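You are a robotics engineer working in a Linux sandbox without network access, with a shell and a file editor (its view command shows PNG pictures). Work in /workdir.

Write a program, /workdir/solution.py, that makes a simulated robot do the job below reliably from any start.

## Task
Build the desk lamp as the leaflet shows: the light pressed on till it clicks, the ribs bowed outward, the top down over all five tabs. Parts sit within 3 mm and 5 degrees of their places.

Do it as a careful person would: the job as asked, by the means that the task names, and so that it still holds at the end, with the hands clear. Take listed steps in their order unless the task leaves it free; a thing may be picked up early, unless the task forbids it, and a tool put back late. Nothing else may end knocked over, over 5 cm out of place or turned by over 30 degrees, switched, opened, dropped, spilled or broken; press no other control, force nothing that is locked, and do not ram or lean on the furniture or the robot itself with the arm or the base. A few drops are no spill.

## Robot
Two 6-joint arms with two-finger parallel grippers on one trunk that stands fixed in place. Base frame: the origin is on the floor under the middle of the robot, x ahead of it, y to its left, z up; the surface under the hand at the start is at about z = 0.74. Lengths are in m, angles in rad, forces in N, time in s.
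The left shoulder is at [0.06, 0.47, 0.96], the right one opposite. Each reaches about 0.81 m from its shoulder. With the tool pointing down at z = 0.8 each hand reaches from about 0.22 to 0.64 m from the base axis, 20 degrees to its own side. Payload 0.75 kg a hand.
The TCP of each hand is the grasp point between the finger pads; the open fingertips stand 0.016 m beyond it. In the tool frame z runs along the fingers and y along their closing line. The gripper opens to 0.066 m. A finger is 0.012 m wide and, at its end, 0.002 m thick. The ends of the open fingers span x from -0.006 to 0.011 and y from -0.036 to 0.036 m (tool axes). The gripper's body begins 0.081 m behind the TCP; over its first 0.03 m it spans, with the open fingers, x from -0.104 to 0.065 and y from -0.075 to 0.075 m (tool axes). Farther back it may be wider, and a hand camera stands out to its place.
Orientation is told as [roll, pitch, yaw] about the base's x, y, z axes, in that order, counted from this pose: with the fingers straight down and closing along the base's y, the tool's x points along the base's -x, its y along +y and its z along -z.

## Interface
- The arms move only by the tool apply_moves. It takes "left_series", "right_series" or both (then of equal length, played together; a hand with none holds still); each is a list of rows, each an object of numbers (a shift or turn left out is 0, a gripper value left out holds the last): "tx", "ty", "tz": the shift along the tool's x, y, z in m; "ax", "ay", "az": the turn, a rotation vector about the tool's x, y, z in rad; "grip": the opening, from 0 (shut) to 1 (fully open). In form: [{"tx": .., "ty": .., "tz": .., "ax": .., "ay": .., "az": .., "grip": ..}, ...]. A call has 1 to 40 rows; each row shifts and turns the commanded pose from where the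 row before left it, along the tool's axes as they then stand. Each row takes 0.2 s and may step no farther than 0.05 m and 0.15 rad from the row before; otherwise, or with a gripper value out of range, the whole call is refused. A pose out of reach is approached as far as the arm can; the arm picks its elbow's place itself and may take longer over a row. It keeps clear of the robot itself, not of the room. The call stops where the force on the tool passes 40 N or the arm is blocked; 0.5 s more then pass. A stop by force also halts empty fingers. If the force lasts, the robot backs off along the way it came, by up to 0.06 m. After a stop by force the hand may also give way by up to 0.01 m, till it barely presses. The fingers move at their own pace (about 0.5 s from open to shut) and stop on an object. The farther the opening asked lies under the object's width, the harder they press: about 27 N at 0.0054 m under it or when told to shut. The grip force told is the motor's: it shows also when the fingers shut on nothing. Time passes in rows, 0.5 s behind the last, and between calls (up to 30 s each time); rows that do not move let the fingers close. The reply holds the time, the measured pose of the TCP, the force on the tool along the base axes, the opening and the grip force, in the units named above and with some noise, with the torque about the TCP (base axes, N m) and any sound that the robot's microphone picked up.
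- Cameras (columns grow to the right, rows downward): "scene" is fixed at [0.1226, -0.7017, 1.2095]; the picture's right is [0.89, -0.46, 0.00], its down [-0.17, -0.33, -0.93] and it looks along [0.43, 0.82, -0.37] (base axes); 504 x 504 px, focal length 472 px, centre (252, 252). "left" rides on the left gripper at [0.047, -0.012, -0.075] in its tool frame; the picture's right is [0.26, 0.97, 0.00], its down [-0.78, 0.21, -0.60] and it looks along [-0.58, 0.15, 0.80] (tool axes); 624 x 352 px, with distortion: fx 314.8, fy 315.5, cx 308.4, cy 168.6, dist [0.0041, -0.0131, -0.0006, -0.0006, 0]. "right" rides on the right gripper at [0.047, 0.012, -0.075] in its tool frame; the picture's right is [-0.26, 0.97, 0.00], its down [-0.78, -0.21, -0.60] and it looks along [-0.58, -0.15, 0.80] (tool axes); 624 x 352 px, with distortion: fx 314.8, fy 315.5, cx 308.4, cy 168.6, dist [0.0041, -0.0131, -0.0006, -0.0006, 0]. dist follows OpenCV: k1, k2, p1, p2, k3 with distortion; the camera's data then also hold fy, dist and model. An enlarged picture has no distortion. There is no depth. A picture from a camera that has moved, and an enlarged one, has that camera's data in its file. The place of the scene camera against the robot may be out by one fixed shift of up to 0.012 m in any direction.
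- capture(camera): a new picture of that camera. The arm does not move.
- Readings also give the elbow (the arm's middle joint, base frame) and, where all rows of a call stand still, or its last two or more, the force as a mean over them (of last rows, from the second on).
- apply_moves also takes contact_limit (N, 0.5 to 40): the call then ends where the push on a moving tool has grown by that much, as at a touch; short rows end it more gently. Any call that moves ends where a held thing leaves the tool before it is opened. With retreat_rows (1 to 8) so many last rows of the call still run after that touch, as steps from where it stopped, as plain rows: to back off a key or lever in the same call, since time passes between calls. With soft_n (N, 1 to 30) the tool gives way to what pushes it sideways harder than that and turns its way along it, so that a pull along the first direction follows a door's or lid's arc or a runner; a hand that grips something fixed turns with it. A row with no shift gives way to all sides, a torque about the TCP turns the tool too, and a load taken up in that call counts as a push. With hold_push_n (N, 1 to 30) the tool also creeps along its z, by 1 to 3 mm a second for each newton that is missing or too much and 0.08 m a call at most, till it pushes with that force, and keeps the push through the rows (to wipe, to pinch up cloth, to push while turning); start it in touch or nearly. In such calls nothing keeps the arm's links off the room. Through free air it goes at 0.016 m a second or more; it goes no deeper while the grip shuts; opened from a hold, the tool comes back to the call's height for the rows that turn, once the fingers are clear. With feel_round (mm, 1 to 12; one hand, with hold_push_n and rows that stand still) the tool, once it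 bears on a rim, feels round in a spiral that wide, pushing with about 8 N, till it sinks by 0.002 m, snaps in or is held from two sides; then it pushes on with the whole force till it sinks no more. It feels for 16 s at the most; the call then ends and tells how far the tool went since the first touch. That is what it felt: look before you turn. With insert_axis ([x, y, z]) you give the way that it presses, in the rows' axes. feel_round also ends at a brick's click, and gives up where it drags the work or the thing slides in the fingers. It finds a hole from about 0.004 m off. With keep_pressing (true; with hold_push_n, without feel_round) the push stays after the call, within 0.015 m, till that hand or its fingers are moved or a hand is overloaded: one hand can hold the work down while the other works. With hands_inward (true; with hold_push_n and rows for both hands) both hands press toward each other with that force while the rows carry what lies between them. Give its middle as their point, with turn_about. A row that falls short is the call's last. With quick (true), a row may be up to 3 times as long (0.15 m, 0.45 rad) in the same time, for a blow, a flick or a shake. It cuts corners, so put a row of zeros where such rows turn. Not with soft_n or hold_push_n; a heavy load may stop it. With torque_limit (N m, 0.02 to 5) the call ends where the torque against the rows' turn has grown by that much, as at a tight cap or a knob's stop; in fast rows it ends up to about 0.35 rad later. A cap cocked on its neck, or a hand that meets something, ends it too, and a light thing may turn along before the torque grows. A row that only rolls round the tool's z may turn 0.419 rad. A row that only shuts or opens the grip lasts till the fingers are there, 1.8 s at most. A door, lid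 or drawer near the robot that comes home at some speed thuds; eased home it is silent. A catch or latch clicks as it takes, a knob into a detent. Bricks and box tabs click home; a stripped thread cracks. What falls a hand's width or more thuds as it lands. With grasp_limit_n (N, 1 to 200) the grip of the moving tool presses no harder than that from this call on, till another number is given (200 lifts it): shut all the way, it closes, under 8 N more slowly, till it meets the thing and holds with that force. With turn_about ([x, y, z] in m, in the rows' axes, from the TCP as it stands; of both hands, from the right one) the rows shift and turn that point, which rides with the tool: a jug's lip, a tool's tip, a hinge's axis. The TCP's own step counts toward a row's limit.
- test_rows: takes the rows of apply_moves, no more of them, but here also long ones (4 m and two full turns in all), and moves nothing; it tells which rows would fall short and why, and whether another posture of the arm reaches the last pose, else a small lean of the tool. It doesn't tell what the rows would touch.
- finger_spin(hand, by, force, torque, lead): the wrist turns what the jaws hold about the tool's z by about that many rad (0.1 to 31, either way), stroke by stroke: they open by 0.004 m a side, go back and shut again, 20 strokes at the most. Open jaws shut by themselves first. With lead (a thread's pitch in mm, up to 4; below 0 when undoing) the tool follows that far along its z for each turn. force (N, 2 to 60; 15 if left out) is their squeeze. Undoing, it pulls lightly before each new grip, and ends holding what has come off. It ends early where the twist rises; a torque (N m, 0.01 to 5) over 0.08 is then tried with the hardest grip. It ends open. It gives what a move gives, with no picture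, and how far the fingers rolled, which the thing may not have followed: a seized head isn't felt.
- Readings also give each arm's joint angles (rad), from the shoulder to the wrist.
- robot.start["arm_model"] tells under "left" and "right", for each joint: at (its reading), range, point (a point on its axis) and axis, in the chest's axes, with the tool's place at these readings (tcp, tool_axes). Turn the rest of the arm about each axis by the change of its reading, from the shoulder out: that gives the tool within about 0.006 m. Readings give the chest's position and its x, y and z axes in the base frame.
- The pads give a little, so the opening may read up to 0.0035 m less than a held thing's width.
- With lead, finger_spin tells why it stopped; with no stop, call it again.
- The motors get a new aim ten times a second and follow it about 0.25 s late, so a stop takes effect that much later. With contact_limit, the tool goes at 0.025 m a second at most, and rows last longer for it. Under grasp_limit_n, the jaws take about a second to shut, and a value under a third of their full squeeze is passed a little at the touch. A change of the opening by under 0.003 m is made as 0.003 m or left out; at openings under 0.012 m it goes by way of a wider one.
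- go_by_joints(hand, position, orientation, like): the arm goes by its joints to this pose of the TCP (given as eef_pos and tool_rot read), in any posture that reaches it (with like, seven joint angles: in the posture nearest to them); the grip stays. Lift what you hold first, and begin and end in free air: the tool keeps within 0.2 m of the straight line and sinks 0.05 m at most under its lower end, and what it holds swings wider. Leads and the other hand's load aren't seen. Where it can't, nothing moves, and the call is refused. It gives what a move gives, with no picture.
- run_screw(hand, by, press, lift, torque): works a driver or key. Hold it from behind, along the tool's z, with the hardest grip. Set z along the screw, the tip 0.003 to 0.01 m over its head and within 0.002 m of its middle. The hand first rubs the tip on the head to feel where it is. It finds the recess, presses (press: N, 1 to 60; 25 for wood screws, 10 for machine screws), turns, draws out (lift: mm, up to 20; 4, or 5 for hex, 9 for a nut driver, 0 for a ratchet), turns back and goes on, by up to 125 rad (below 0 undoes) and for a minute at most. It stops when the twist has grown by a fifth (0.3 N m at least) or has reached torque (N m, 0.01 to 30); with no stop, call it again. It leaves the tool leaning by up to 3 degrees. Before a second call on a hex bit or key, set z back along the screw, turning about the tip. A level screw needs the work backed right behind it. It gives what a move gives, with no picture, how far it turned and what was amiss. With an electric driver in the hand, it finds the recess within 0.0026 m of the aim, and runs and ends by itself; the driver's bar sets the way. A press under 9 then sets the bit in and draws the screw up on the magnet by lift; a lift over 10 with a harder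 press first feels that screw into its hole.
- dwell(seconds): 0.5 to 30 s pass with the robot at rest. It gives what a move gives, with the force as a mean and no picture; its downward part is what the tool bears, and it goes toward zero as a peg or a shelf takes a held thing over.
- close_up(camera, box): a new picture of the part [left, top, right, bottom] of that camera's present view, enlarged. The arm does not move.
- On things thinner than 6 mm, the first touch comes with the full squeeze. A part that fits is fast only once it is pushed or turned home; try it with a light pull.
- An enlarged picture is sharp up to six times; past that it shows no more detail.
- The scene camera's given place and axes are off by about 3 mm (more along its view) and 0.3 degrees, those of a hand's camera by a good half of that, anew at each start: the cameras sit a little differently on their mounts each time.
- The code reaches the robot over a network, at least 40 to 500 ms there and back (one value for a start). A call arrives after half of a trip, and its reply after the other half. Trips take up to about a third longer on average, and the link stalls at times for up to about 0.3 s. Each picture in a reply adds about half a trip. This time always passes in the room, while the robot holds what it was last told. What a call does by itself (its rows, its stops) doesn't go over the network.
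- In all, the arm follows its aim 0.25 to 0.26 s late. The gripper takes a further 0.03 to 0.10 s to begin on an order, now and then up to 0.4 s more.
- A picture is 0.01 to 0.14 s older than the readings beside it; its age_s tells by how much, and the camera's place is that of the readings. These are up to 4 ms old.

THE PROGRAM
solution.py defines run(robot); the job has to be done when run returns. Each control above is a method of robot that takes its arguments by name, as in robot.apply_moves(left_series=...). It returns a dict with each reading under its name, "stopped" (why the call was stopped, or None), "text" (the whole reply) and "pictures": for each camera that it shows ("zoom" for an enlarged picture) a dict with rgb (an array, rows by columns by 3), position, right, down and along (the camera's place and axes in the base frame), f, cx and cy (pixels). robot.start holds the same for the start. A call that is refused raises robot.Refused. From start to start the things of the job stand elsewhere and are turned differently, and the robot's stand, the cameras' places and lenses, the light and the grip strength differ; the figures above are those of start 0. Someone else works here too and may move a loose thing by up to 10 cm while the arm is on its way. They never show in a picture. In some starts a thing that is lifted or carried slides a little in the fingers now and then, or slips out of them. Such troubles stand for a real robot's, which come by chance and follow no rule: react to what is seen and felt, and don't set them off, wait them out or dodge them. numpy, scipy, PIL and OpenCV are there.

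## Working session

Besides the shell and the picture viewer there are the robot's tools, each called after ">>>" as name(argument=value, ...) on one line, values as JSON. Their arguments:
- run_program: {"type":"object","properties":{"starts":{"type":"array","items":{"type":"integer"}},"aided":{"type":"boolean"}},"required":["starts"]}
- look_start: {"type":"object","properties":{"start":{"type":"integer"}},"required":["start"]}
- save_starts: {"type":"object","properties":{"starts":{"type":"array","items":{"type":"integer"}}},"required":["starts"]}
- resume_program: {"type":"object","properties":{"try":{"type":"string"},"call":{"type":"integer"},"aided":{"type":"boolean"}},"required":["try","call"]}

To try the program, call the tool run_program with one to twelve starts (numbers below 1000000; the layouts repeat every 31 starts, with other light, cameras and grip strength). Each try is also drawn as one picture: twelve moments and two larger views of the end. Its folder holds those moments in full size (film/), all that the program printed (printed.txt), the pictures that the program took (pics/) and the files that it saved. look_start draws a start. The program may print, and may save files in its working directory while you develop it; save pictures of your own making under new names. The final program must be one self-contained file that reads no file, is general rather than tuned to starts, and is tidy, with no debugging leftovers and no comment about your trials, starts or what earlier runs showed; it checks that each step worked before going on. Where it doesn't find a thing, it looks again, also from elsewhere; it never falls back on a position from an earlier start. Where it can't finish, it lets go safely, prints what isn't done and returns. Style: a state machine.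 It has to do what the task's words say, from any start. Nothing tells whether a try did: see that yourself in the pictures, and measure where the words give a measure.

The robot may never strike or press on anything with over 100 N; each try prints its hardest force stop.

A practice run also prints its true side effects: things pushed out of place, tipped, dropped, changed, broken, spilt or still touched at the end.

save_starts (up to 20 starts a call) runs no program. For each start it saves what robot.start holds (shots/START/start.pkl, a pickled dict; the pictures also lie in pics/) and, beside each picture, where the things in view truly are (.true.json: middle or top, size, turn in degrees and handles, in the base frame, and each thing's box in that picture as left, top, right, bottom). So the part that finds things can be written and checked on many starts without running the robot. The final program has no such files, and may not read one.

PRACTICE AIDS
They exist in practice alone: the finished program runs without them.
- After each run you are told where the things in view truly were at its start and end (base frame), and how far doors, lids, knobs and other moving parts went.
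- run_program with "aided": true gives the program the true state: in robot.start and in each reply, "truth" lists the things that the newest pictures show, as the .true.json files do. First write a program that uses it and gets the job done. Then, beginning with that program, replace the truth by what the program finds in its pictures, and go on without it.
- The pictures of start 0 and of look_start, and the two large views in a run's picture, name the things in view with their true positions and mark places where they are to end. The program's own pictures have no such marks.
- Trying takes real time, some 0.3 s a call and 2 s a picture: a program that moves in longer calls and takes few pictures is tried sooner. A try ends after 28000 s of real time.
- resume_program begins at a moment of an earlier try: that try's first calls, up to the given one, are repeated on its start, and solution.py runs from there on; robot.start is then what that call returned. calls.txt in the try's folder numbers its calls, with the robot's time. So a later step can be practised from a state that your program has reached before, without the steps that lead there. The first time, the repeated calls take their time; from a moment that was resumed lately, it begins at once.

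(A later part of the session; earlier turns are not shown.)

View /workdir/my/m1.png

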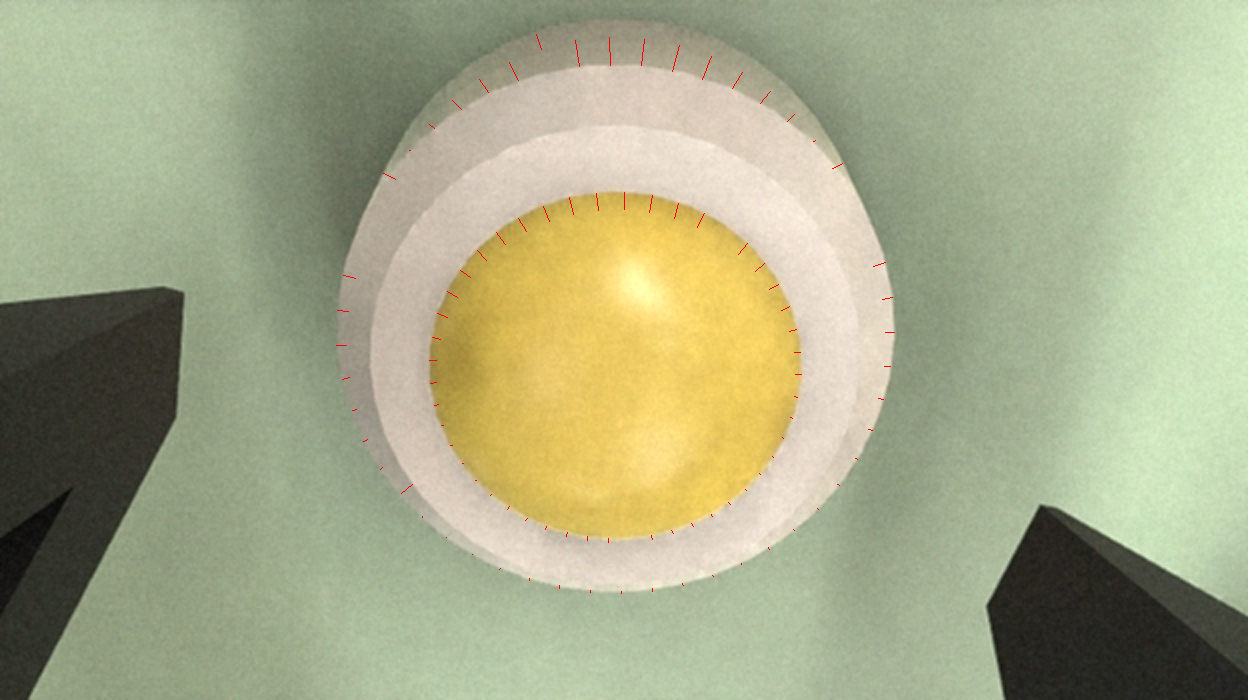

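```bash
cd /workdir/dev; wc -l *.py; cat p1_core.py; cat p2_vision.py
```

```text
    33 an1.py
    18 an2.py
    22 an3.py
    19 an4.py
    17 an5.py
    29 an6.py
    14 cfg.py
    28 col1.py
    21 dbg.py
    31 devlog.py
    73 harness.py
   130 lib0.py
   419 old_p5_v1.py
   193 p1_core.py
   356 p2_vision.py
   258 p3_arm.py
   180 p4_plan.py
   574 p5_job.py
    23 t1.py
    12 t10.py
    21 t11.py
    29 t12.py
    26 t2.py
    26 t3.py
    28 t4.py
    14 t5.py
    32 t6.py
    13 t7.py
    16 t8.py
    55 t9.py
    62 vis0.py
    13 x1.py
    16 x2.py
    13 x3.py
    21 x4.py
    28 xlib.py
  2863 total
from functools import partial

import cv2
import numpy as np
from scipy import ndimage
from scipy.optimize import least_squares
from scipy.spatial.transform import Rotation

MM = 0.001
DEG = np.pi / 180
UP = np.array([0.0, 0.0, 1.0])
DOWNWARD = np.diag([-1.0, 1.0, -1.0])
TABLE = 0.74


class Trouble(Exception):
    """A step did not work out; the state machine decides whether to try it again."""


# ---------------------------------------------------------------- poses

def rot(vector):
    return cv2.Rodrigues(np.asarray(vector, float))[0]


def rot_x(a):
    c, s = np.cos(a), np.sin(a)
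    return np.array([[1, 0, 0], [0, c, -s], [0, s, c]])


def rot_y(a):
    c, s = np.cos(a), np.sin(a)
    return np.array([[c, 0, s], [0, 1, 0], [-s, 0, c]])


def rot_z(a):
    c, s = np.cos(a), np.sin(a)
    return np.array([[c, -s, 0], [s, c, 0], [0, 0, 1]])


def rotvec(R):
    axis = np.array([R[2, 1] - R[1, 2], R[0, 2] - R[2, 0], R[1, 0] - R[0, 1]]) / 2
    cosine, sine = (np.trace(R) - 1) / 2, np.sqrt(axis @ axis)
    if cosine < -0.9:
        return Rotation.from_matrix(R).as_rotvec()
    return axis * (np.arctan2(sine, cosine) / sine if sine > 1e-9 else 1.0)


def pose(R=None, p=(0, 0, 0)):
    T = np.eye(4)
    if R is not None:
        T[:3, :3] = R
    T[:3, 3] = p
    return T


def flat_pose(x, y, z, yaw=0.0):
    return pose(rot_z(yaw), (x, y, z))


def inverse(T):
    return pose(T[:3, :3].T, -T[:3, :3].T @ T[:3, 3])


def carry(T, points):
    return np.asarray(points, float) @ T[:3, :3].T + T[:3, 3]


def motion(x):
    """The pose for a shift x[:3] and a rotation vector x[3:]."""
    return pose(rot(x[3:]), x[:3])


def difference(A, B):
    """Shift and rotation vector that lead from A to B, in A's axes."""
    D = inverse(A) @ B
    return np.r_[D[:3, 3], rotvec(D[:3, :3])]


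def shifted(T, by):
    return pose(T[:3, :3], T[:3, 3] + by)


def yaw_of(T):
    return np.arctan2(T[1, 0], T[0, 0])


def tilt_of(T):
    return np.arccos(np.clip(abs(T[2, 2]), 0, 1))


def wrap(angle, period=2 * np.pi):
    return (angle + period / 2) % period - period / 2


def norm(v):
    return np.linalg.norm(v, axis=-1)


def unit(v):
    return v / np.maximum(norm(v), 1e-12)[..., None]


def tool_axes(yaw, lean=0.0):
    """Fingers down with the camera looking along yaw; lean swings the fingers that way too."""
    return rot_z(yaw) @ rot_y(-lean) @ DOWNWARD


def between(A, B, step=0.02, turn=0.1):
    """Evenly spaced poses from A (left out) to B."""
    v, d = rotvec(A[:3, :3].T @ B[:3, :3]), B[:3, 3] - A[:3, 3]
    n = max(1, int(np.ceil(max(norm(d) / step, norm(v) / turn))))
    return [pose(A[:3, :3] @ rot(v * k / n), A[:3, 3] + d * k / n) for k in range(1, n + 1)]


def camera_pose(data):
    u, _, v = np.linalg.svd(np.c_[data["right"], data["down"], data["along"]])
    return pose(u @ v, data["position"])


# ---------------------------------------------------------------- arm geometry

SHOULDER = {"left": np.array([0.06, 0.47, 0.96]), "right": np.array([0.06, -0.47, 0.96])}
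JOINT_SIGNS = {"left": np.array([-1, 1, 1, -1, 1, -1]), "right": np.ones(6)}
UPPER_ARM = np.array([0.06, 0.0, 0.3])
FOREARM, HAND = 0.3, 0.2
WRIST_REACH = 0.595
JOINT_LOW = np.array([-3.0, -1.75, 0.1, -2.97, -1.75, -2.97])
JOINT_HIGH = np.array([3.0, 1.18, 3.0, 2.97, 2.14, 2.97])


def forward(shoulder, q):
    upper = rot_z(q[0]) @ rot_y(q[1])
    fore = upper @ rot_y(q[2])
    hand = fore @ rot_z(q[3]) @ rot_y(q[4]) @ rot_z(q[5])
    return pose(hand, shoulder + upper @ UPPER_ARM + fore[:, 2] * FOREARM + hand[:, 2] * HAND)


def backward(shoulder, T, near=None):
    """Joint angles for a tool pose, elbow up; a wrist beyond reach gives the stretched arm.
    The wrist is bent downward, or else the way that comes nearer to the given angles."""
    w = T[:3, 3] - T[:3, 2] * HAND - shoulder
    length, kink = norm(UPPER_ARM), np.arctan2(UPPER_ARM[0], UPPER_ARM[2])
    bend = np.arccos(np.clip((w @ w - length ** 2 - FOREARM ** 2) / (2 * length * FOREARM), -1, 1))
    rise = np.arctan2(FOREARM * np.sin(bend), length + FOREARM * np.cos(bend))
    q = [np.arctan2(w[1], w[0]), np.arctan2(np.hypot(w[0], w[1]), w[2]) - rise - kink, bend + kink]
    R = (rot_z(q[0]) @ rot_y(q[1] + q[2])).T @ T[:3, :3]
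    q = np.array(q + [np.arctan2(R[1, 2], R[0, 2]), np.arccos(np.clip(R[2, 2], -1, 1)), np.arctan2(R[2, 1], -R[2, 0])])
    return flipped(q) if near is not None and np.cos(q[3] - near[3]) < 0 else q


def jacobian(shoulder, q, point):
    """How a point that rides with the tool shifts and turns for each joint's turn."""
    upper = rot_z(q[0]) @ rot_y(q[1])
    fore = upper @ rot_y(q[2])
    wrist = fore @ rot_z(q[3])
    axes = np.array([UP, upper[:, 1], upper[:, 1], fore[:, 2], wrist[:, 1], (wrist @ rot_y(q[4]))[:, 2]])
    elbow = shoulder + upper @ UPPER_ARM
    places = np.array([shoulder] * 2 + [elbow] + [elbow + fore[:, 2] * FOREARM] * 3)
    return np.c_[np.cross(axes, point - places), axes].T


def flipped(q):
    """The same tool pose with the wrist bent the other way."""
    return np.r_[q[:3], wrap(q[3] + np.pi), -q[4], wrap(q[5] + np.pi)]


def levers(q):
    """How far the weight beyond shoulder, elbow and wrist hangs out, as a measure of their load."""
    upper = UPPER_ARM[0] * np.cos(q[1]) + UPPER_ARM[2] * np.sin(q[1])
    fore = FOREARM * np.sin(q[1] + q[2])
    hand = 0.4 * HAND * (np.sin(q[1] + q[2]) * np.cos(q[4]) + np.cos(q[1] + q[2]) * np.sin(q[4]) * np.cos(q[3]))
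    return np.array([0.0, upper + 0.7 * (fore + hand), fore + hand, 0.0, hand, 0.0])


def reaches(side, *poses, spare=0.0, flip=False):
    """Whether the arm can follow these poses, one close after the other, in one posture."""
    q = None
    for T in poses:
        if norm(T[:3, 3] - T[:3, 2] * HAND - SHOULDER[side]) > WRIST_REACH - spare:
            return False
        before, q = q, backward(SHOULDER[side], T, q)
        if before is None and flip:
            q = flipped(q)
        jumps = before is not None and abs(q - before).max() > 1.0
        if jumps or abs(q[4]) < 0.2 or (q < JOINT_LOW).any() or (q > JOINT_HIGH).any():
            return False
    return True


def bearing(side, point):
    """The direction from a shoulder to a point."""
    return np.arctan2(point[1] - SHOULDER[side][1], point[0] - SHOULDER[side][0])
from p1_core import *  # DBG


# ---------------------------------------------------------------- pictures

OTHER, MAT, WALNUT, PLYWOOD, ORANGE, YELLOW, WHITE, DARK, OUTSIDE = range(9)
REDNESS, YELLOWNESS, PALENESS = (1.0, -0.5, -0.5), (0.5, 0.5, -1.0), (0.3, -1.0, 0.7)
BLONDNESS = (-0.7, 1.5, -0.5)      # tells plywood from walnut and from the tube
DARKNESS = (-0.3, -0.3, -0.4)


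def grow(mask, by):
    return cv2.distanceTransform((~mask).astype(np.uint8), cv2.DIST_L2, 3) <= by


def mat_colour(rgb):
    """The colour of the green mat, which serves as the grey card; None if little of it shows."""
    pixels = rgb[::3, ::3].reshape(-1, 3)
    green = (pixels[:, 1] > 1.02 * pixels[:, 0]) & (pixels[:, 1] > 1.1 * pixels[:, 2]) & (pixels[:, 1] > 90)
    return np.median(pixels[green], axis=0) if green.mean() > 0.15 else None


class View:
    """A picture with its camera's pose and its pixels sorted into colour classes."""

    def __init__(self, data, camera, mat):
        self.pose = camera
        self.focal = np.array([data["f"], data.get("fy", data["f"])])
        self.centre = np.array([data["cx"], data["cy"]])
        self.dist = data.get("dist", np.zeros(5))
        self.colour = (data["rgb"].astype(np.float32) + 4) / np.float32(mat + 4)
        self.size = np.array(self.colour.shape[1::-1])
        smooth = cv2.GaussianBlur(self.colour, (0, 0), 1.0)
        u, v = np.log(smooth[..., 0] / smooth[..., 1]), np.log(smooth[..., 2] / smooth[..., 1])
        w, light = u + 0.45 * v, smooth.max(axis=2)
        self.labels = np.select(
            [(light < 0.34) & (u < 0.3), (abs(u - 0.02) < 0.09) & (abs(v) < 0.065), (v < -0.24) & (w < 0.09),
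             (v < -0.49) & (u > 0.42), (v < -0.55), w > 0.28, (u > 0.21) & (v < -0.12),
             (v > 0.05) & (u > 0.05) & (u < 0.22) & (light > 0.6)],
            [DARK, MAT, YELLOW, ORANGE, YELLOW, WALNUT, PLYWOOD, WHITE], OTHER).astype(np.uint8)
        thick = ~grow(self.labels != DARK, 0.02 * data["f"])
        self.hidden = grow(thick, 0.035 * data["f"]) & grow(self.labels == DARK, 0.008 * data["f"])

    def pixels(self, points):
        """Pixel places of points given in the camera's frame."""
        depth = np.maximum(points[..., 2], 1e-3)
        x, y = np.clip(points[..., 0] / depth, -3, 3), np.clip(points[..., 1] / depth, -3, 3)
        k1, k2, p1, p2, _ = self.dist
        r2 = np.minimum(x * x + y * y, 1.6)
        gain = 1 + r2 * (k1 + r2 * k2)
        bent = np.stack([x * gain + 2 * p1 * x * y + p2 * (r2 + 2 * x * x),
                         y * gain + 2 * p2 * x * y + p1 * (r2 + 2 * y * y)], axis=-1)
        return bent * self.focal + self.centre

    def project(self, points):
        return self.pixels(carry(inverse(self.pose), points))

    def read(self, image, uv, outside):
        inside = ((uv >= 0) & (uv < self.size)).all(axis=-1)
        index = np.clip(uv, 0, self.size - 1).astype(int)
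        return np.where(inside, image[index[..., 1], index[..., 0]], outside)

    def classes(self, points):
        return self.read(self.labels, self.project(points), OUTSIDE)

    def cover(self, bodies, margin=1.5 * MM):
        """The pixels behind the fingers and behind these convex bodies (sets of corner points)."""
        mask = self.hidden.astype(np.uint8)
        for corners in bodies:
            hull = cv2.convexHull(np.round(self.project(corners)).astype(np.int32))
            width = 2 * margin * self.focal[0] / norm(corners.mean(axis=0) - self.pose[:3, 3])
            cv2.fillConvexPoly(mask, hull, 1)
            cv2.polylines(mask, [hull], True, 1, int(width) + 1)
        return mask.astype(bool)


# ---------------------------------------------------------------- models of the parts

def ring(radius, z=0.0, count=16):
    a = np.arange(count) * 2 * np.pi / count
    return np.c_[radius * np.cos(a), radius * np.sin(a), np.full(count, z)] * MM


def rectangle(x0, x1, y0, y1, z=0.0):
    return np.array([[x0, y0, z], [x1, y0, z], [x1, y1, z], [x0, y1, z]]) * MM


def along_outline(corners, spacing):
    """Points along a closed outline, with the direction of the side that each lies on."""
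    points, tangents = [], []
    for a, b in zip(corners, np.roll(corners, -1, axis=0)):
        n = max(1, round(norm(b - a) / spacing))
        points += [a + (b - a) * (k + 0.5) / n for k in range(n)]
        tangents += [unit(b - a)] * n
    return np.array(points), np.array(tangents)


def edge_rows(points, tangents, one, other, channel, always=False):
    """Edge samples: place, direction, the normals of the two faces that meet, colour weights, and
    whether the edge shows always or only where it is part of the silhouette."""
    parts = [np.broadcast_to(x, points.shape) for x in (points, tangents, one, other, channel)]
    return np.c_[np.hstack(parts), np.full(len(points), float(always))]


def solid_edges(corners, depth, channel, spacing=3 * MM, bottom=True):
    """The edges of a flat outline (counter-clockwise) that is drawn down by depth."""
    points, tangents = along_outline(corners, spacing)
    outward = np.cross(tangents, UP)
    rows = [edge_rows(points, tangents, outward, UP, channel)]
    if bottom:
        rows.append(edge_rows(points - UP * depth, tangents, outward, -UP, channel))
    sides = np.cross(unit(np.roll(corners, -1, axis=0) - corners), UP)
    for drop in np.arange(0.7 * spacing, depth - 0.5 * spacing, spacing):
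        rows.append(edge_rows(corners - UP * drop, UP, sides, np.roll(sides, 1, axis=0), channel))
    return np.vstack(rows)


def turned_edges(profile, channel, count=48):
    """The rims of a round solid whose profile is given as radius and height, from the bottom up."""
    outward = unit(ring(1, 0, count))
    slopes = unit(np.diff(np.array(profile, float), axis=0))
    faces = [-UP] + [outward * up - UP * out for out, up in slopes] + [UP]
    return np.vstack([edge_rows(ring(radius, z, count), np.cross(UP, outward), below, above, channel)
                      for (radius, z), below, above in zip(profile, faces, faces[1:])])


def marking_edges(corners, channel, spacing=2 * MM):
    """The edges of a patch on a face; the channel is higher inside than around it."""
    points, tangents = along_outline(corners, spacing)
    outward = np.cross(tangents, UP)
    return edge_rows(points, tangents, outward, outward, channel, always=True)


def placed_edges(rows, T):
    turned = [rows[:, k:k + 3] @ T[:3, :3].T for k in (3, 6, 9)]
    return np.hstack([carry(T, rows[:, :3])] + turned + [rows[:, 12:]])


def slot_edges(inner, outer, width):
    rows = marking_edges(rectangle(inner, outer, -width / 2, width / 2), np.negative(REDNESS))
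    return np.vstack([placed_edges(rows, flat_pose(0, 0, 0, k * FIFTH)) for k in range(5)])


def slot_points(*radii):
    return np.vstack([ring(r, 0, 5) for r in radii])


def spread_over(poses, points):
    return np.einsum("nij,kj->nki", poses[:, :3, :3], points) + poses[:, None, :3, 3]


class Probes:
    """Points of a part and around it, each with what its colour class counts for."""

    def __init__(self, *groups):
        self.points = np.vstack([points for points, *_ in groups])
        tables = []
        for points, weight, wanted, covering in groups:
            table = np.full(OUTSIDE + 1, -1.0)
            table[[DARK, OUTSIDE, *covering]] = 0
            table[list(wanted)] = 1
            tables.append(np.tile(table * weight / len(points), (len(points), 1)))
        self.table = np.vstack(tables) / sum(weight for _, weight, *_ in groups)

    def score(self, view, poses):
        return self.table[np.arange(len(self.points)), view.classes(spread_over(poses, self.points))].sum(axis=1)


class Part:
    def __init__(self, name, level, radius, height, colour, probes, edges, period=0.0, slots=None):
        self.name = name
        self.level = TABLE + level * MM      # height of its origin when it stands on the table
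        self.radius, self.height = radius * MM, height * MM
        self.colour, self.probes, self.edges = colour, probes, edges
        self.period, self.slots = period, slots    # the turn after which it looks the same; points in its slots
        self.middle = UP * (height / 2 - level) * MM
        self.hull = np.vstack([ring(radius, z - level, 24) for z in (0, height)])


FIFTH = 2 * np.pi / 5
SLOT_RADIUS = 48 * MM
RIB_BODY, RIB_TAB, RIB_TOP = 115.5 * MM, 15.5 * MM, 127.5 * MM
RIB_PITCH = 46 * MM
UPRIGHT = pose(rot_x(np.pi / 2))


def rib_outline():
    t = np.linspace(0, 1, 13)
    bow = np.c_[15 - 7 * t + 17 * np.sin(np.pi * t ** 0.7), 115.5 * t]
    top = [(2, 115.5), (2, 124.5), (0, 127.5), (-8, 127.5), (-10, 124.5), (-10, 115.5), (-16, 115.5)]
    foot = [(-16, 0), (-12, 0), (-12, -14.5), (-11, -15.5), (11, -15.5), (12, -14.5), (12, 0)]
    outline = np.vstack([bow, top, foot])
    return np.c_[outline, np.full(len(outline), 2.0)] * MM


RIB_EDGES = placed_edges(solid_edges(rib_outline(), 4 * MM, REDNESS), UPRIGHT)
RIB_FINE_EDGES = placed_edges(np.vstack([solid_edges(rib_outline(), 4 * MM, REDNESS, MM)] + [
    row for row in solid_edges(rib_outline(), 4 * MM, REDNESS, 0.15 * MM) if row[5]]), UPRIGHT)
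RIB_CORNERS = carry(UPRIGHT, np.vstack([rib_outline(), rib_outline() - 4 * MM * UP]))
RIB_PIECES = [RIB_CORNERS[keep] for keep in (RIB_CORNERS[:, 2] > -MM, (RIB_CORNERS[:, 2] < MM) & (abs(RIB_CORNERS[:, 0]) < 13 * MM))]
RIB_FACE = np.array([(x, 0, z) for x, z in ((-8, 30), (18, 30), (-8, 65), (18, 65), (-8, 100), (8, 100), (-4, 121))]) * MM
SLOT_EDGES = marking_edges(rectangle(-12.2, 12.2, -2.15, 2.15), DARKNESS, 0.4 * MM)
RIB_SEATS = [flat_pose(0, k * RIB_PITCH, 0) for k in range(-2, 3)]
STANDING = (PLYWOOD, ORANGE, OTHER)

BASE = Part("base", 25, 72, 33, (WALNUT,),
            Probes((ring(65, 0, 24), 3, (WALNUT,), STANDING), (ring(87, -12, 24), 3, (MAT,), STANDING),
                   (ring(4, 8, 6), 1, (YELLOW, ORANGE, WHITE), (PLYWOOD, OTHER))),
            np.vstack([solid_edges(ring(72, 0, 120), 0, REDNESS, bottom=False), slot_edges(36.2, 60.3, 3.9)]),
            FIFTH, slot_points(39, 45, 51, 57))
TOP = Part("top", 6, 60, 26, (WALNUT,),
           Probes((ring(55, 0, 24), 3, (WALNUT,), STANDING), (ring(67, -3, 24), 3, (MAT,), STANDING),
                  (ring(4, 12, 6), 1, (WALNUT,), ())),
           np.vstack([solid_edges(ring(60, 0, 120), 6 * MM, REDNESS), slot_edges(37.8, 50.5, 4.45)]),
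           FIFTH, slot_points(40, 44, 48))
PUCK = Part("light", 0, 24.5, 27, (YELLOW,),
            Probes((ring(10, 25, 8), 2, (YELLOW,), ()), (ring(20.5, 22, 12), 1, (WHITE,), (OTHER,)),
                   (ring(37, 12, 12), 1, (MAT,), STANDING + (WALNUT,))),
            np.vstack([marking_edges(ring(16.05, 22.1, 48), YELLOWNESS),
                       turned_edges(((24.5, 0), (24.5, 18.4), (20.8, 22.1)), PALENESS)]))
TUBE = Part("tube", 0, 28, 111, (ORANGE,),
            Probes((np.vstack([ring(25.5, 111, 12), ring(23, 55, 8), ring(23, 5, 12)]), 2, (ORANGE,), (WALNUT,)),
                   (np.vstack([ring(35, 111, 16), ring(35, 0, 16)]), 2, (MAT,), STANDING + (WALNUT, WHITE))),
            solid_edges(ring(28, 111, 72), 111 * MM, REDNESS))


def block_with(seats):
    """The slotted block with ribs in these seats; its x axis points the way of their bows."""
    groups = [(along_outline(rectangle(-24, 24, -109, 109), 16 * MM)[0], 1, (WALNUT,), STANDING),
              (along_outline(rectangle(-41, 41, -126, 126, -10), 16 * MM)[0], 1, (MAT,), STANDING)]
    groups += [(carry(RIB_SEATS[k], RIB_FACE), 0.2, (PLYWOOD,), (OTHER, ORANGE)) for k in seats]
    edges = [solid_edges(rectangle(-30, 30, -115, 115), 20 * MM, REDNESS)]
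    edges += [placed_edges(RIB_EDGES[RIB_EDGES[:, 2] > MM], RIB_SEATS[k]) for k in seats]
    return Part("block", 20, 119, 148 if seats else 20, (WALNUT, PLYWOOD), Probes(*groups), np.vstack(edges),
                2 * np.pi if seats else np.pi)


def rib_silhouette(eye, channel):
    """Those of a rib's edges that have no other part of it before or behind them, as seen from eye."""
    rows = RIB_FINE_EDGES.copy()
    rows[:, 12:15] = channel
    sight = rows[:, :3] + 0.15 * MM * (rows[:, 6:9] + rows[:, 9:12]) - eye
    ways = (np.linspace(-2, 2, 21)[:, None] * MM - eye[1]) / sight[:, 1]
    x, _, z = np.moveaxis(eye + sight * ways[..., None], -1, 0) / MM
    face = cv2.fillPoly(np.zeros((1600, 600), np.uint8), [np.int32(rib_outline()[:, :2] / MM * 10 + 200)], 1)
    return rows[~face[np.int32(z * 10 + 200).clip(0, 1599), np.int32(x * 10 + 200).clip(0, 599)].any(axis=0)]


def clear_of_ribs(rows, eye, seats):
    """Those of the block's edges that have no other rib before or behind them, as seen from eye."""
    for k in seats:
        y, sight = RIB_SEATS[k][1, 3], rows[:, :3] - eye
        x, _, z = (eye + sight * ((y - eye[1]) / sight[:, 1])[:, None]).T / MM
        rows = rows[(abs(x - 6) > 25) | (abs(z - 65) > 66) | (abs(rows[:, 1] - y) < 3 * MM)]
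    return rows


# ---------------------------------------------------------------- finding and measuring

def grid_poses(xs, ys, z, yaws=(0.0,)):
    x, y, yaw = (a.ravel() for a in np.meshgrid(xs, ys, yaws))
    poses = np.tile(np.eye(4), (len(x), 1, 1))
    poses[:, 0, 0] = poses[:, 1, 1] = np.cos(yaw)
    poses[:, 0, 1], poses[:, 1, 0] = -np.sin(yaw), np.sin(yaw)
    poses[:, :3, 3] = np.c_[x, y, np.full(len(x), z)]
    return poses


def best_pose(view, probes, poses):
    """The best-scoring pose; of several that score alike, the middle one."""
    scores = np.concatenate([probes.score(view, poses[k:k + 4000]) for k in range(0, len(poses), 4000)])
    best = poses[scores.argmax()]
    alike = poses[(scores > scores.max() - 0.02) & (norm(poses[:, :3, 3] - best[:3, 3]) < 0.015)]
    alike = alike[alike[:, :3, 0] @ best[:3, 0] > 0.98]
    return flat_pose(*alike[:, :3, 3].mean(axis=0), yaw_of(alike.mean(axis=0))), scores.max()


def spot(view, part, near=(0.47, 0.15), span=(0.3, 0.62), level=None):
    """Where the part most likely stands upright in this view, and how well it matches (1 at best)."""
    level = part.level if level is None else level
    step = min(part.radius / 6, 8 * MM)
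    cells = grid_poses(*(c + np.arange(-s, s + step / 2, step) for c, s in zip(near, span)), level)
    likely = grow(np.isin(view.labels, part.colour), 0.03 * view.focal[0])
    cells = cells[view.read(likely, view.project(cells[:, :3, 3] + UP * 0.01), False)]
    if not len(cells):
        return None, -1.0
    coarse, fine = [0.0], np.zeros(1)
    if part.period and part.slots is None:
        coarse, fine = np.arange(0, part.period, 0.12), np.arange(-4, 5) * 0.02
    T, _ = best_pose(view, part.probes, np.vstack([cells @ flat_pose(0, 0, 0, yaw) for yaw in coarse]))
    shifts = np.linspace(-step, step, 9)
    T, score = best_pose(view, part.probes, grid_poses(T[0, 3] + shifts, T[1, 3] + shifts, level, yaw_of(T) + fine))
    if part.slots is not None:
        shifts = np.arange(-4, 5) * MM
        poses = grid_poses(T[0, 3] + shifts, T[1, 3] + shifts, level, np.arange(0, part.period, 0.025))
        redness = cv2.GaussianBlur(view.colour @ np.float32(REDNESS), (0, 0), 1.0)
        redness[view.hidden] = usual = np.median(view.read(redness, view.project(carry(T, ring(45))), 0.3))
        T = poses[view.read(redness, view.project(spread_over(poses, part.slots)), usual).sum(axis=1).argmin()]
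    return T, score


def find_edges(view, rows, T, reach, hidden):
    """Seeks the model's visible edges across their direction, up to reach pixels off.
    Returns the samples found, their normals and places in the picture, and how many were sought."""
    eye = inverse(T)[:3, 3] - rows[:, :3]
    one, other = (eye * rows[:, 6:9]).sum(axis=1), (eye * rows[:, 9:12]).sum(axis=1)
    shown = (one * other < 0) | (rows[:, 15] > 0)
    rows, outward = rows[shown], (abs(other)[:, None] * rows[:, 6:9] + abs(one)[:, None] * rows[:, 9:12])[shown]
    outward[rows[:, 15] > 0] = rows[rows[:, 15] > 0, 6:9]
    uv = view.pixels(carry(T, rows[:, :3]))
    normals = unit(view.pixels(carry(T, rows[:, :3] + 1e-4 * rows[:, 3:6])) - uv)[:, ::-1] * (1, -1)
    normals *= np.sign(((view.pixels(carry(T, rows[:, :3] + 1e-4 * unit(outward))) - uv) * normals).sum(axis=1))[:, None]
    blur = max(0.8, view.focal[0] / 1200)
    steps = np.arange(-reach - 2 * blur, reach + 2 * blur + 0.01, 0.5)
    lines = uv[:, None] + steps[:, None] * normals[:, None]
    free = ~view.read(hidden, lines[:, abs(steps) <= 3], True).any(axis=1)
    rows, uv, normals, lines = rows[free], uv[free], normals[free], lines[free]
    if not len(rows):
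        return rows, normals, uv, 0
    grid = np.float32(lines - 0.5)
    profiles = cv2.remap(view.colour, grid[..., 0], grid[..., 1], cv2.INTER_LINEAR, borderMode=cv2.BORDER_REPLICATE)
    slopes = -ndimage.gaussian_filter1d((profiles * rows[:, None, 12:15]).sum(axis=2), 2 * blur, order=1, mode="nearest")
    slopes *= 2 * blur * ~view.read(hidden, lines, True)
    peak = (slopes * np.exp(-0.5 * (steps / (1.5 * reach)) ** 2) * (abs(steps) <= reach)).argmax(axis=1)
    a, b, c = (slopes[np.arange(len(peak)), np.clip(peak + k, 0, len(steps) - 1)] for k in (-1, 0, 1))
    offsets = steps[peak] + 0.25 * (a - c) / np.minimum(a - 2 * b + c, -1e-9)
    found = (b > 0.012) & (b >= a) & (b >= c)
    return rows[found], normals[found], (uv + offsets[:, None] * normals)[found], len(rows)


def fit(view, rows, guess, spread, reach=4 * MM, bodies=(), start=None):
    """Fits an edge model's pose. spread is how far it may lie from guess, as shifts and turns in
    its own axes. Returns the pose, the share of its visible edges that match, and their number."""
    hidden = view.cover(bodies)
    prior = inverse(view.pose) @ guess
    T = prior if start is None else inverse(view.pose) @ start
    scale = view.focal[0] / norm(carry(T, rows[:, :3].mean(axis=0)))
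    noise = max(0.7, 0.2 * MM * scale)
    reach = max(reach * scale, 3 * noise)
    for reach in np.r_[reach, np.geomspace(reach, 3 * noise, 5)]:
        found, normals, places, sought = find_edges(view, rows, T, reach, hidden)
        if len(found) < 8:
            return guess, 0.0, 0

        def misses(pose_):
            return ((view.pixels(carry(pose_, found[:, :3])) - places) * normals).sum(axis=1)

        for width in np.geomspace(reach, max(reach / 4, noise), 4):
            miss = misses(T)
            slopes = np.stack([(misses(T @ motion(d)) - miss) * 1e5 for d in np.eye(6) * 1e-5], axis=1)
            weights = 1 / (1 + (miss / width) ** 2) / noise
            system = np.vstack([slopes * weights[:, None], np.diag(1 / np.asarray(spread))])
            T = T @ motion(-np.linalg.lstsq(system, np.r_[miss * weights, difference(prior, T) / spread], rcond=None)[0])
    matched = int((abs(misses(T)) < 1.5 * noise).sum())
    view.debug = getattr(view, "debug", []) + [(places, misses(T), view.pixels(carry(T, found[:, :3])), found, normals)]  # DBG
    return view.pose @ T, matched / sought, matched
```

```bash
cd /workdir/dev; cat p3_arm.py
```

```text
from p2_vision import *  # DBG


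# ---------------------------------------------------------------- the arms

class Calibration:
    """Where the hands truly are at given joint readings. Each arm's zero errors, its give under
    load and its camera's seat are learnt from pictures of the lamp base, which lies level."""

    SPREAD = np.r_[np.full(6, 0.03), np.full(3, 0.03), np.full(3, 1.2 * MM), np.full(3, 0.003)]
    NOISE = np.r_[np.full(3, 0.7 * MM), np.full(3, 0.004)]
    AT_ODDS = 25.0

    def __init__(self, mounts):
        self.mounts = mounts
        self.values = {side: np.zeros(len(self.SPREAD)) for side in mounts}
        self.places, self.sightings, self.cost = [], [], 0.0

    def error(self, side, q):
        error = self.values[side][:6].copy()
        error[[1, 2, 4]] += self.values[side][6:9] * levers(q)[[1, 2, 4]]
        return error

    def tool(self, side, q):
        return forward(SHOULDER[side], q + self.error(side, q))

    def camera(self, side, q):
        return self.tool(side, q) @ self.mounts[side] @ motion(self.values[side][9:])

    def joints(self, side, T, near=None):
        """The joint readings at which the tool truly stands at T."""
        q = backward(SHOULDER[side], T, near)
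        return q - self.error(side, q - self.error(side, q))

    def base_moved(self):
        if self.places and self.places[-1] is not None:
            self.places.append(None)

    def learn(self, side, q, seen):
        """Takes in the base's pose as this arm's camera saw it; returns its pose on the table.
        A sighting that is at odds with those before it means that the base has been moved."""
        base = self.camera(side, q) @ seen
        fresh = not self.places or self.places[-1] is None
        if fresh:
            self.places[-1:] = [np.r_[base[:2, 3], yaw_of(base)]]
        turns = round((self.places[-1][2] - yaw_of(base)) / FIFTH)
        self.sightings.append((side, q, seen @ flat_pose(0, 0, 0, turns * FIFTH), len(self.places) - 1))
        n = len(self.SPREAD)

        def misses(x):
            self.values = {"left": x[:n], "right": x[n:2 * n]}
            self.places = list(x[2 * n:].reshape(-1, 3))
            rows = [difference(self.place(k), self.camera(side_, q_) @ seen_) / self.NOISE
                    for side_, q_, seen_, k in self.sightings]
            return np.concatenate([x[:2 * n] / np.tile(self.SPREAD, 2)] + rows)

        start = np.concatenate([self.values["left"], self.values["right"]] + self.places)
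        solved = least_squares(misses, start, x_scale=0.01, loss="soft_l1", f_scale=3.0, ftol=1e-3, max_nfev=8)
        self.rise = solved.cost - self.cost  # DBG
        if solved.cost > self.cost + self.AT_ODDS and not fresh:
            misses(start)
            self.sightings.pop()
            self.base_moved()
            return self.learn(side, q, seen)
        misses(solved.x)
        self.cost = solved.cost
        return self.place(-1)

    def looks(self, side, here=False):
        """How often this arm has seen the base: in all, or where it stands now."""
        return sum(seer == side and (not here or k == len(self.places) - 1) for seer, _, _, k in self.sightings)

    def place(self, k):
        x, y, yaw = self.places[k]
        return flat_pose(x, y, BASE.level, yaw)


def read_pose(reply, side):
    return pose(Rotation.from_euler("xyz", reply[side + "_tool_rot"]).as_matrix() @ DOWNWARD, reply[side + "_eef_pos"])


def eased(n):
    """n fractions of a way that begin and end gently."""
    steps = np.minimum(1, np.minimum(np.arange(1, n + 1) / 2, np.arange(n, 0, -1) / 3))
    return np.cumsum(steps) / steps.sum()


class Arm:
    """Moves one hand to true poses, making up for the sag and the friction of its soft joints."""

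    SAG = np.array([0.0, 0.05, 0.03, 0.0, 0.0, 0.0])
    FRICTION = np.array([0.0045, 0.013, 0.0105, 0.005, 0.006, 0.008])
    STIFFNESS = np.array([95.0, 165.0, 245.0, 48.0, 79.0, 15.0])
    SHAKE = (1.3, -1.15, 1.0, -0.85, 0.7, -0.55, 0.0)
    OPENING = 0.066

    def __init__(self, robot, side, calibration):
        self.robot, self.side, self.calibration = robot, side, calibration
        self.shoulder = SHOULDER[side]
        self.take(robot.start)
        self.command, self.goal = read_pose(robot.start, side), self.q
        self.trim, self.adrift = np.zeros(6), True
        self.lens = {key: value for key, value in robot.start["pictures"][side].items() if key != "rgb"}
        self.mat = np.array([165.0, 180.0, 146.0])

    def take(self, reply):
        """Takes in a reply; the finely told position of the tool sharpens the coarsely told angles."""
        self.reply, self.width = reply, reply[self.side + "_grip_width"]
        q = np.delete(reply[self.side + "_joint angles"], 2) * JOINT_SIGNS[self.side]
        near, told = forward(self.shoulder, q), read_pose(reply, self.side)
        weights = np.repeat([20.0, 1.0], 3)
        miss = np.r_[told[:3, 3] - near[:3, 3], rotvec(told[:3, :3] @ near[:3, :3].T)] * weights
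        system = np.vstack([jacobian(self.shoulder, q, near[:3, 3]) * weights[:, None], np.eye(6)])
        self.q = q + np.linalg.lstsq(system, np.r_[miss, np.zeros(6)], rcond=None)[0]

    @property
    def tool(self):
        return self.calibration.tool(self.side, self.q)

    def aim(self, q):
        """The joint command that leaves the arm at q."""
        return q - self.SAG * levers(q) + self.trim

    def give(self, force, point):
        """How far the joint commands must lead for the tool to push with this force at this point."""
        return jacobian(self.shoulder, self.q, point)[:3].T @ force / self.STIFFNESS

    @property
    def force(self):
        """The force on the tool."""
        return np.array(self.reply.get(self.side + "_mean force", self.reply[self.side + "_wrist_force"]))

    def send(self, commands, opening=None, **options):
        """Plays joint commands, one for each row; returns why the call stopped, if it did."""
        rows = []
        for command in commands:
            for target in between(self.command, forward(self.shoulder, command), 0.048, 0.145):
                rows.append(dict(zip(("tx", "ty", "tz", "ax", "ay", "az"), difference(self.command, target).tolist())))
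                self.command = target
        if opening is not None:
            rows[0]["grip"] = min(1.0, opening / self.OPENING)
        return self.play(rows, **options)

    def play(self, rows, **options):
        for k in range(0, len(rows), 40):
            self.take(self.robot.apply_moves(**{self.side + "_series": rows[k:k + 40]}, **options))
            if self.reply["stopped"] or "hold_push_n" in options or "soft_n" in options:
                self.adrift, self.goal = True, self.q
                self.command = forward(self.shoulder, self.aim(self.q))
                return self.reply["stopped"]
        return None

    def swing(self, q):
        """Goes by the joints, through free air; the robot's command then agrees with the one kept here."""
        self.goal, command = q, self.aim(q)
        self.command = forward(self.shoulder, command)
        angles = Rotation.from_matrix(self.command[:3, :3] @ DOWNWARD).as_euler("xyz")
        like = np.insert(command * JOINT_SIGNS[self.side], 2, 0.0)
        self.take(self.robot.go_by_joints(hand=self.side, position=self.command[:3, 3].tolist(),
                                          orientation=angles.tolist(), like=like.tolist()))
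        self.adrift = bool(self.reply["stopped"])
        if self.adrift:
            raise Trouble(f"the {self.side} arm was stopped: {self.reply['stopped']}")

    def anchor(self):
        if self.adrift:
            self.swing(self.goal)

    @property
    def target(self):
        return self.calibration.tool(self.side, self.goal)

    def way(self, targets, speed):
        """Joint readings along straight lines through the targets; the hand never rolls through its stop."""
        way = [self.goal]
        for B in targets:
            A = self.calibration.tool(self.side, way[-1])
            turn = rotvec(B[:3, :3] @ A[:3, :3].T)
            middle = pose(rot(turn / 2) @ A[:3, :3], (A[:3, 3] + B[:3, 3]) / 2)
            rolls = [way[-1][5]] + [backward(self.shoulder, T, way[-1])[5] for T in (middle, B)]
            if abs(turn[2]) > 0.3 and abs(np.diff(rolls)).max() > np.pi:
                turn -= unit(turn) * 2 * np.pi
            for s in eased(int(max(norm(B[:3, 3] - A[:3, 3]) / (0.2 * speed), norm(turn) / 0.125)) + 3):
                T = pose(rot(turn * s) @ A[:3, :3], A[:3, 3] + s * (B[:3, 3] - A[:3, 3]))
                way.append(self.calibration.joints(self.side, T, way[-1]))
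        return np.array(way)

    def glide(self, *targets, speed=0.17, opening=None, **options):
        """Moves through the targets; returns why it stopped short, if it did."""
        way = self.way(targets, speed)
        drag = self.FRICTION * np.tanh(np.diff(way, axis=0) / 0.0003)
        commands = [self.aim(q) + d for q, d in zip(way[1:], drag)]
        self.goal = way[-1]
        return self.send(commands + [commands[-1], self.aim(self.goal)], opening, **options)

    def move(self, *targets, **options):
        stop = self.glide(*targets, **options)
        if stop:
            raise Trouble(f"the {self.side} arm was stopped: {stop}")

    def settle(self, T, within=1.0 * MM, tries=3):
        """Shakes the joints into the middle of their friction till the tool stands at T."""
        self.goal = self.calibration.joints(self.side, T, self.goal)
        for _ in range(tries):
            if self.send([self.aim(self.goal) + size * self.FRICTION for size in self.SHAKE]):
                raise Trouble(f"the {self.side} arm was stopped: {self.reply['stopped']}")
            self.trim += 0.5 * np.clip(self.goal - self.q, -0.01, 0.01) * (self.SAG > 0)
            miss = difference(T, self.tool)
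            self.robot.note("   settle", self.side, miss[:3] / MM, miss[3:] / DEG, "trim", self.trim * 1000)  # DBG
            if norm(miss[:2]) < within and abs(miss[2]) < 2 * within and norm(miss[3:]) < 6 * within:
                break

    def relax(self):
        """Stops pressing: the command goes to where the arm stands."""
        self.goal = self.q
        self.send([self.aim(self.q)] * 2)

    def grip(self, opening, force=None):
        options = {} if force is None else {"grasp_limit_n": force}
        self.play([{"grip": min(1.0, opening / self.OPENING)}], **options)
        return self.width

    def look(self, centre=None, radius=None):
        """A picture of the hand's camera: all of it, or enlarged around a ball."""
        if centre is None:
            data = self.robot.capture(camera=self.side)["pictures"][self.side]
        else:
            x, y, z = carry(inverse(self.calibration.camera(self.side, self.q)), centre)
            f, size = self.lens["f"], np.array([624, 352])
            half = np.clip(f * radius * norm([x, y, z]) / z ** 2, 30, 175) * size / size[1]
            middle = np.clip([self.lens["cx"] + f * x / z, self.lens["cy"] + f * y / z], half, size - half)
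            box = np.r_[middle - half, middle + half].round().astype(int).tolist()
            data = self.robot.close_up(camera=self.side, box=box)["pictures"]["zoom"]
        mat = mat_colour(data["rgb"])
        self.mat = self.mat if mat is None else mat
        view = View(data, self.calibration.camera(self.side, self.q), self.mat)
        view.side, view.q = self.side, self.q
        self.robot.keep(view, data)  # DBG
        return view


class Load:
    """A part that a hand has taken: where it stood, and how it sits in the fingers."""

    def __init__(self, arm, name, origin, hull):
        self.arm, self.name, self.origin, self.hull = arm, name, origin, hull
        self.held, self.width = inverse(arm.tool) @ origin, arm.width

    @property
    def pose(self):
        return self.arm.tool @ self.held

    def slipped(self):
        return self.arm.width < 0.5 * self.width or "left the tool" in (self.arm.reply["stopped"] or "")

    def check(self):
        if self.slipped():
            raise Trouble(f"the {self.name} slipped out of the fingers")
```

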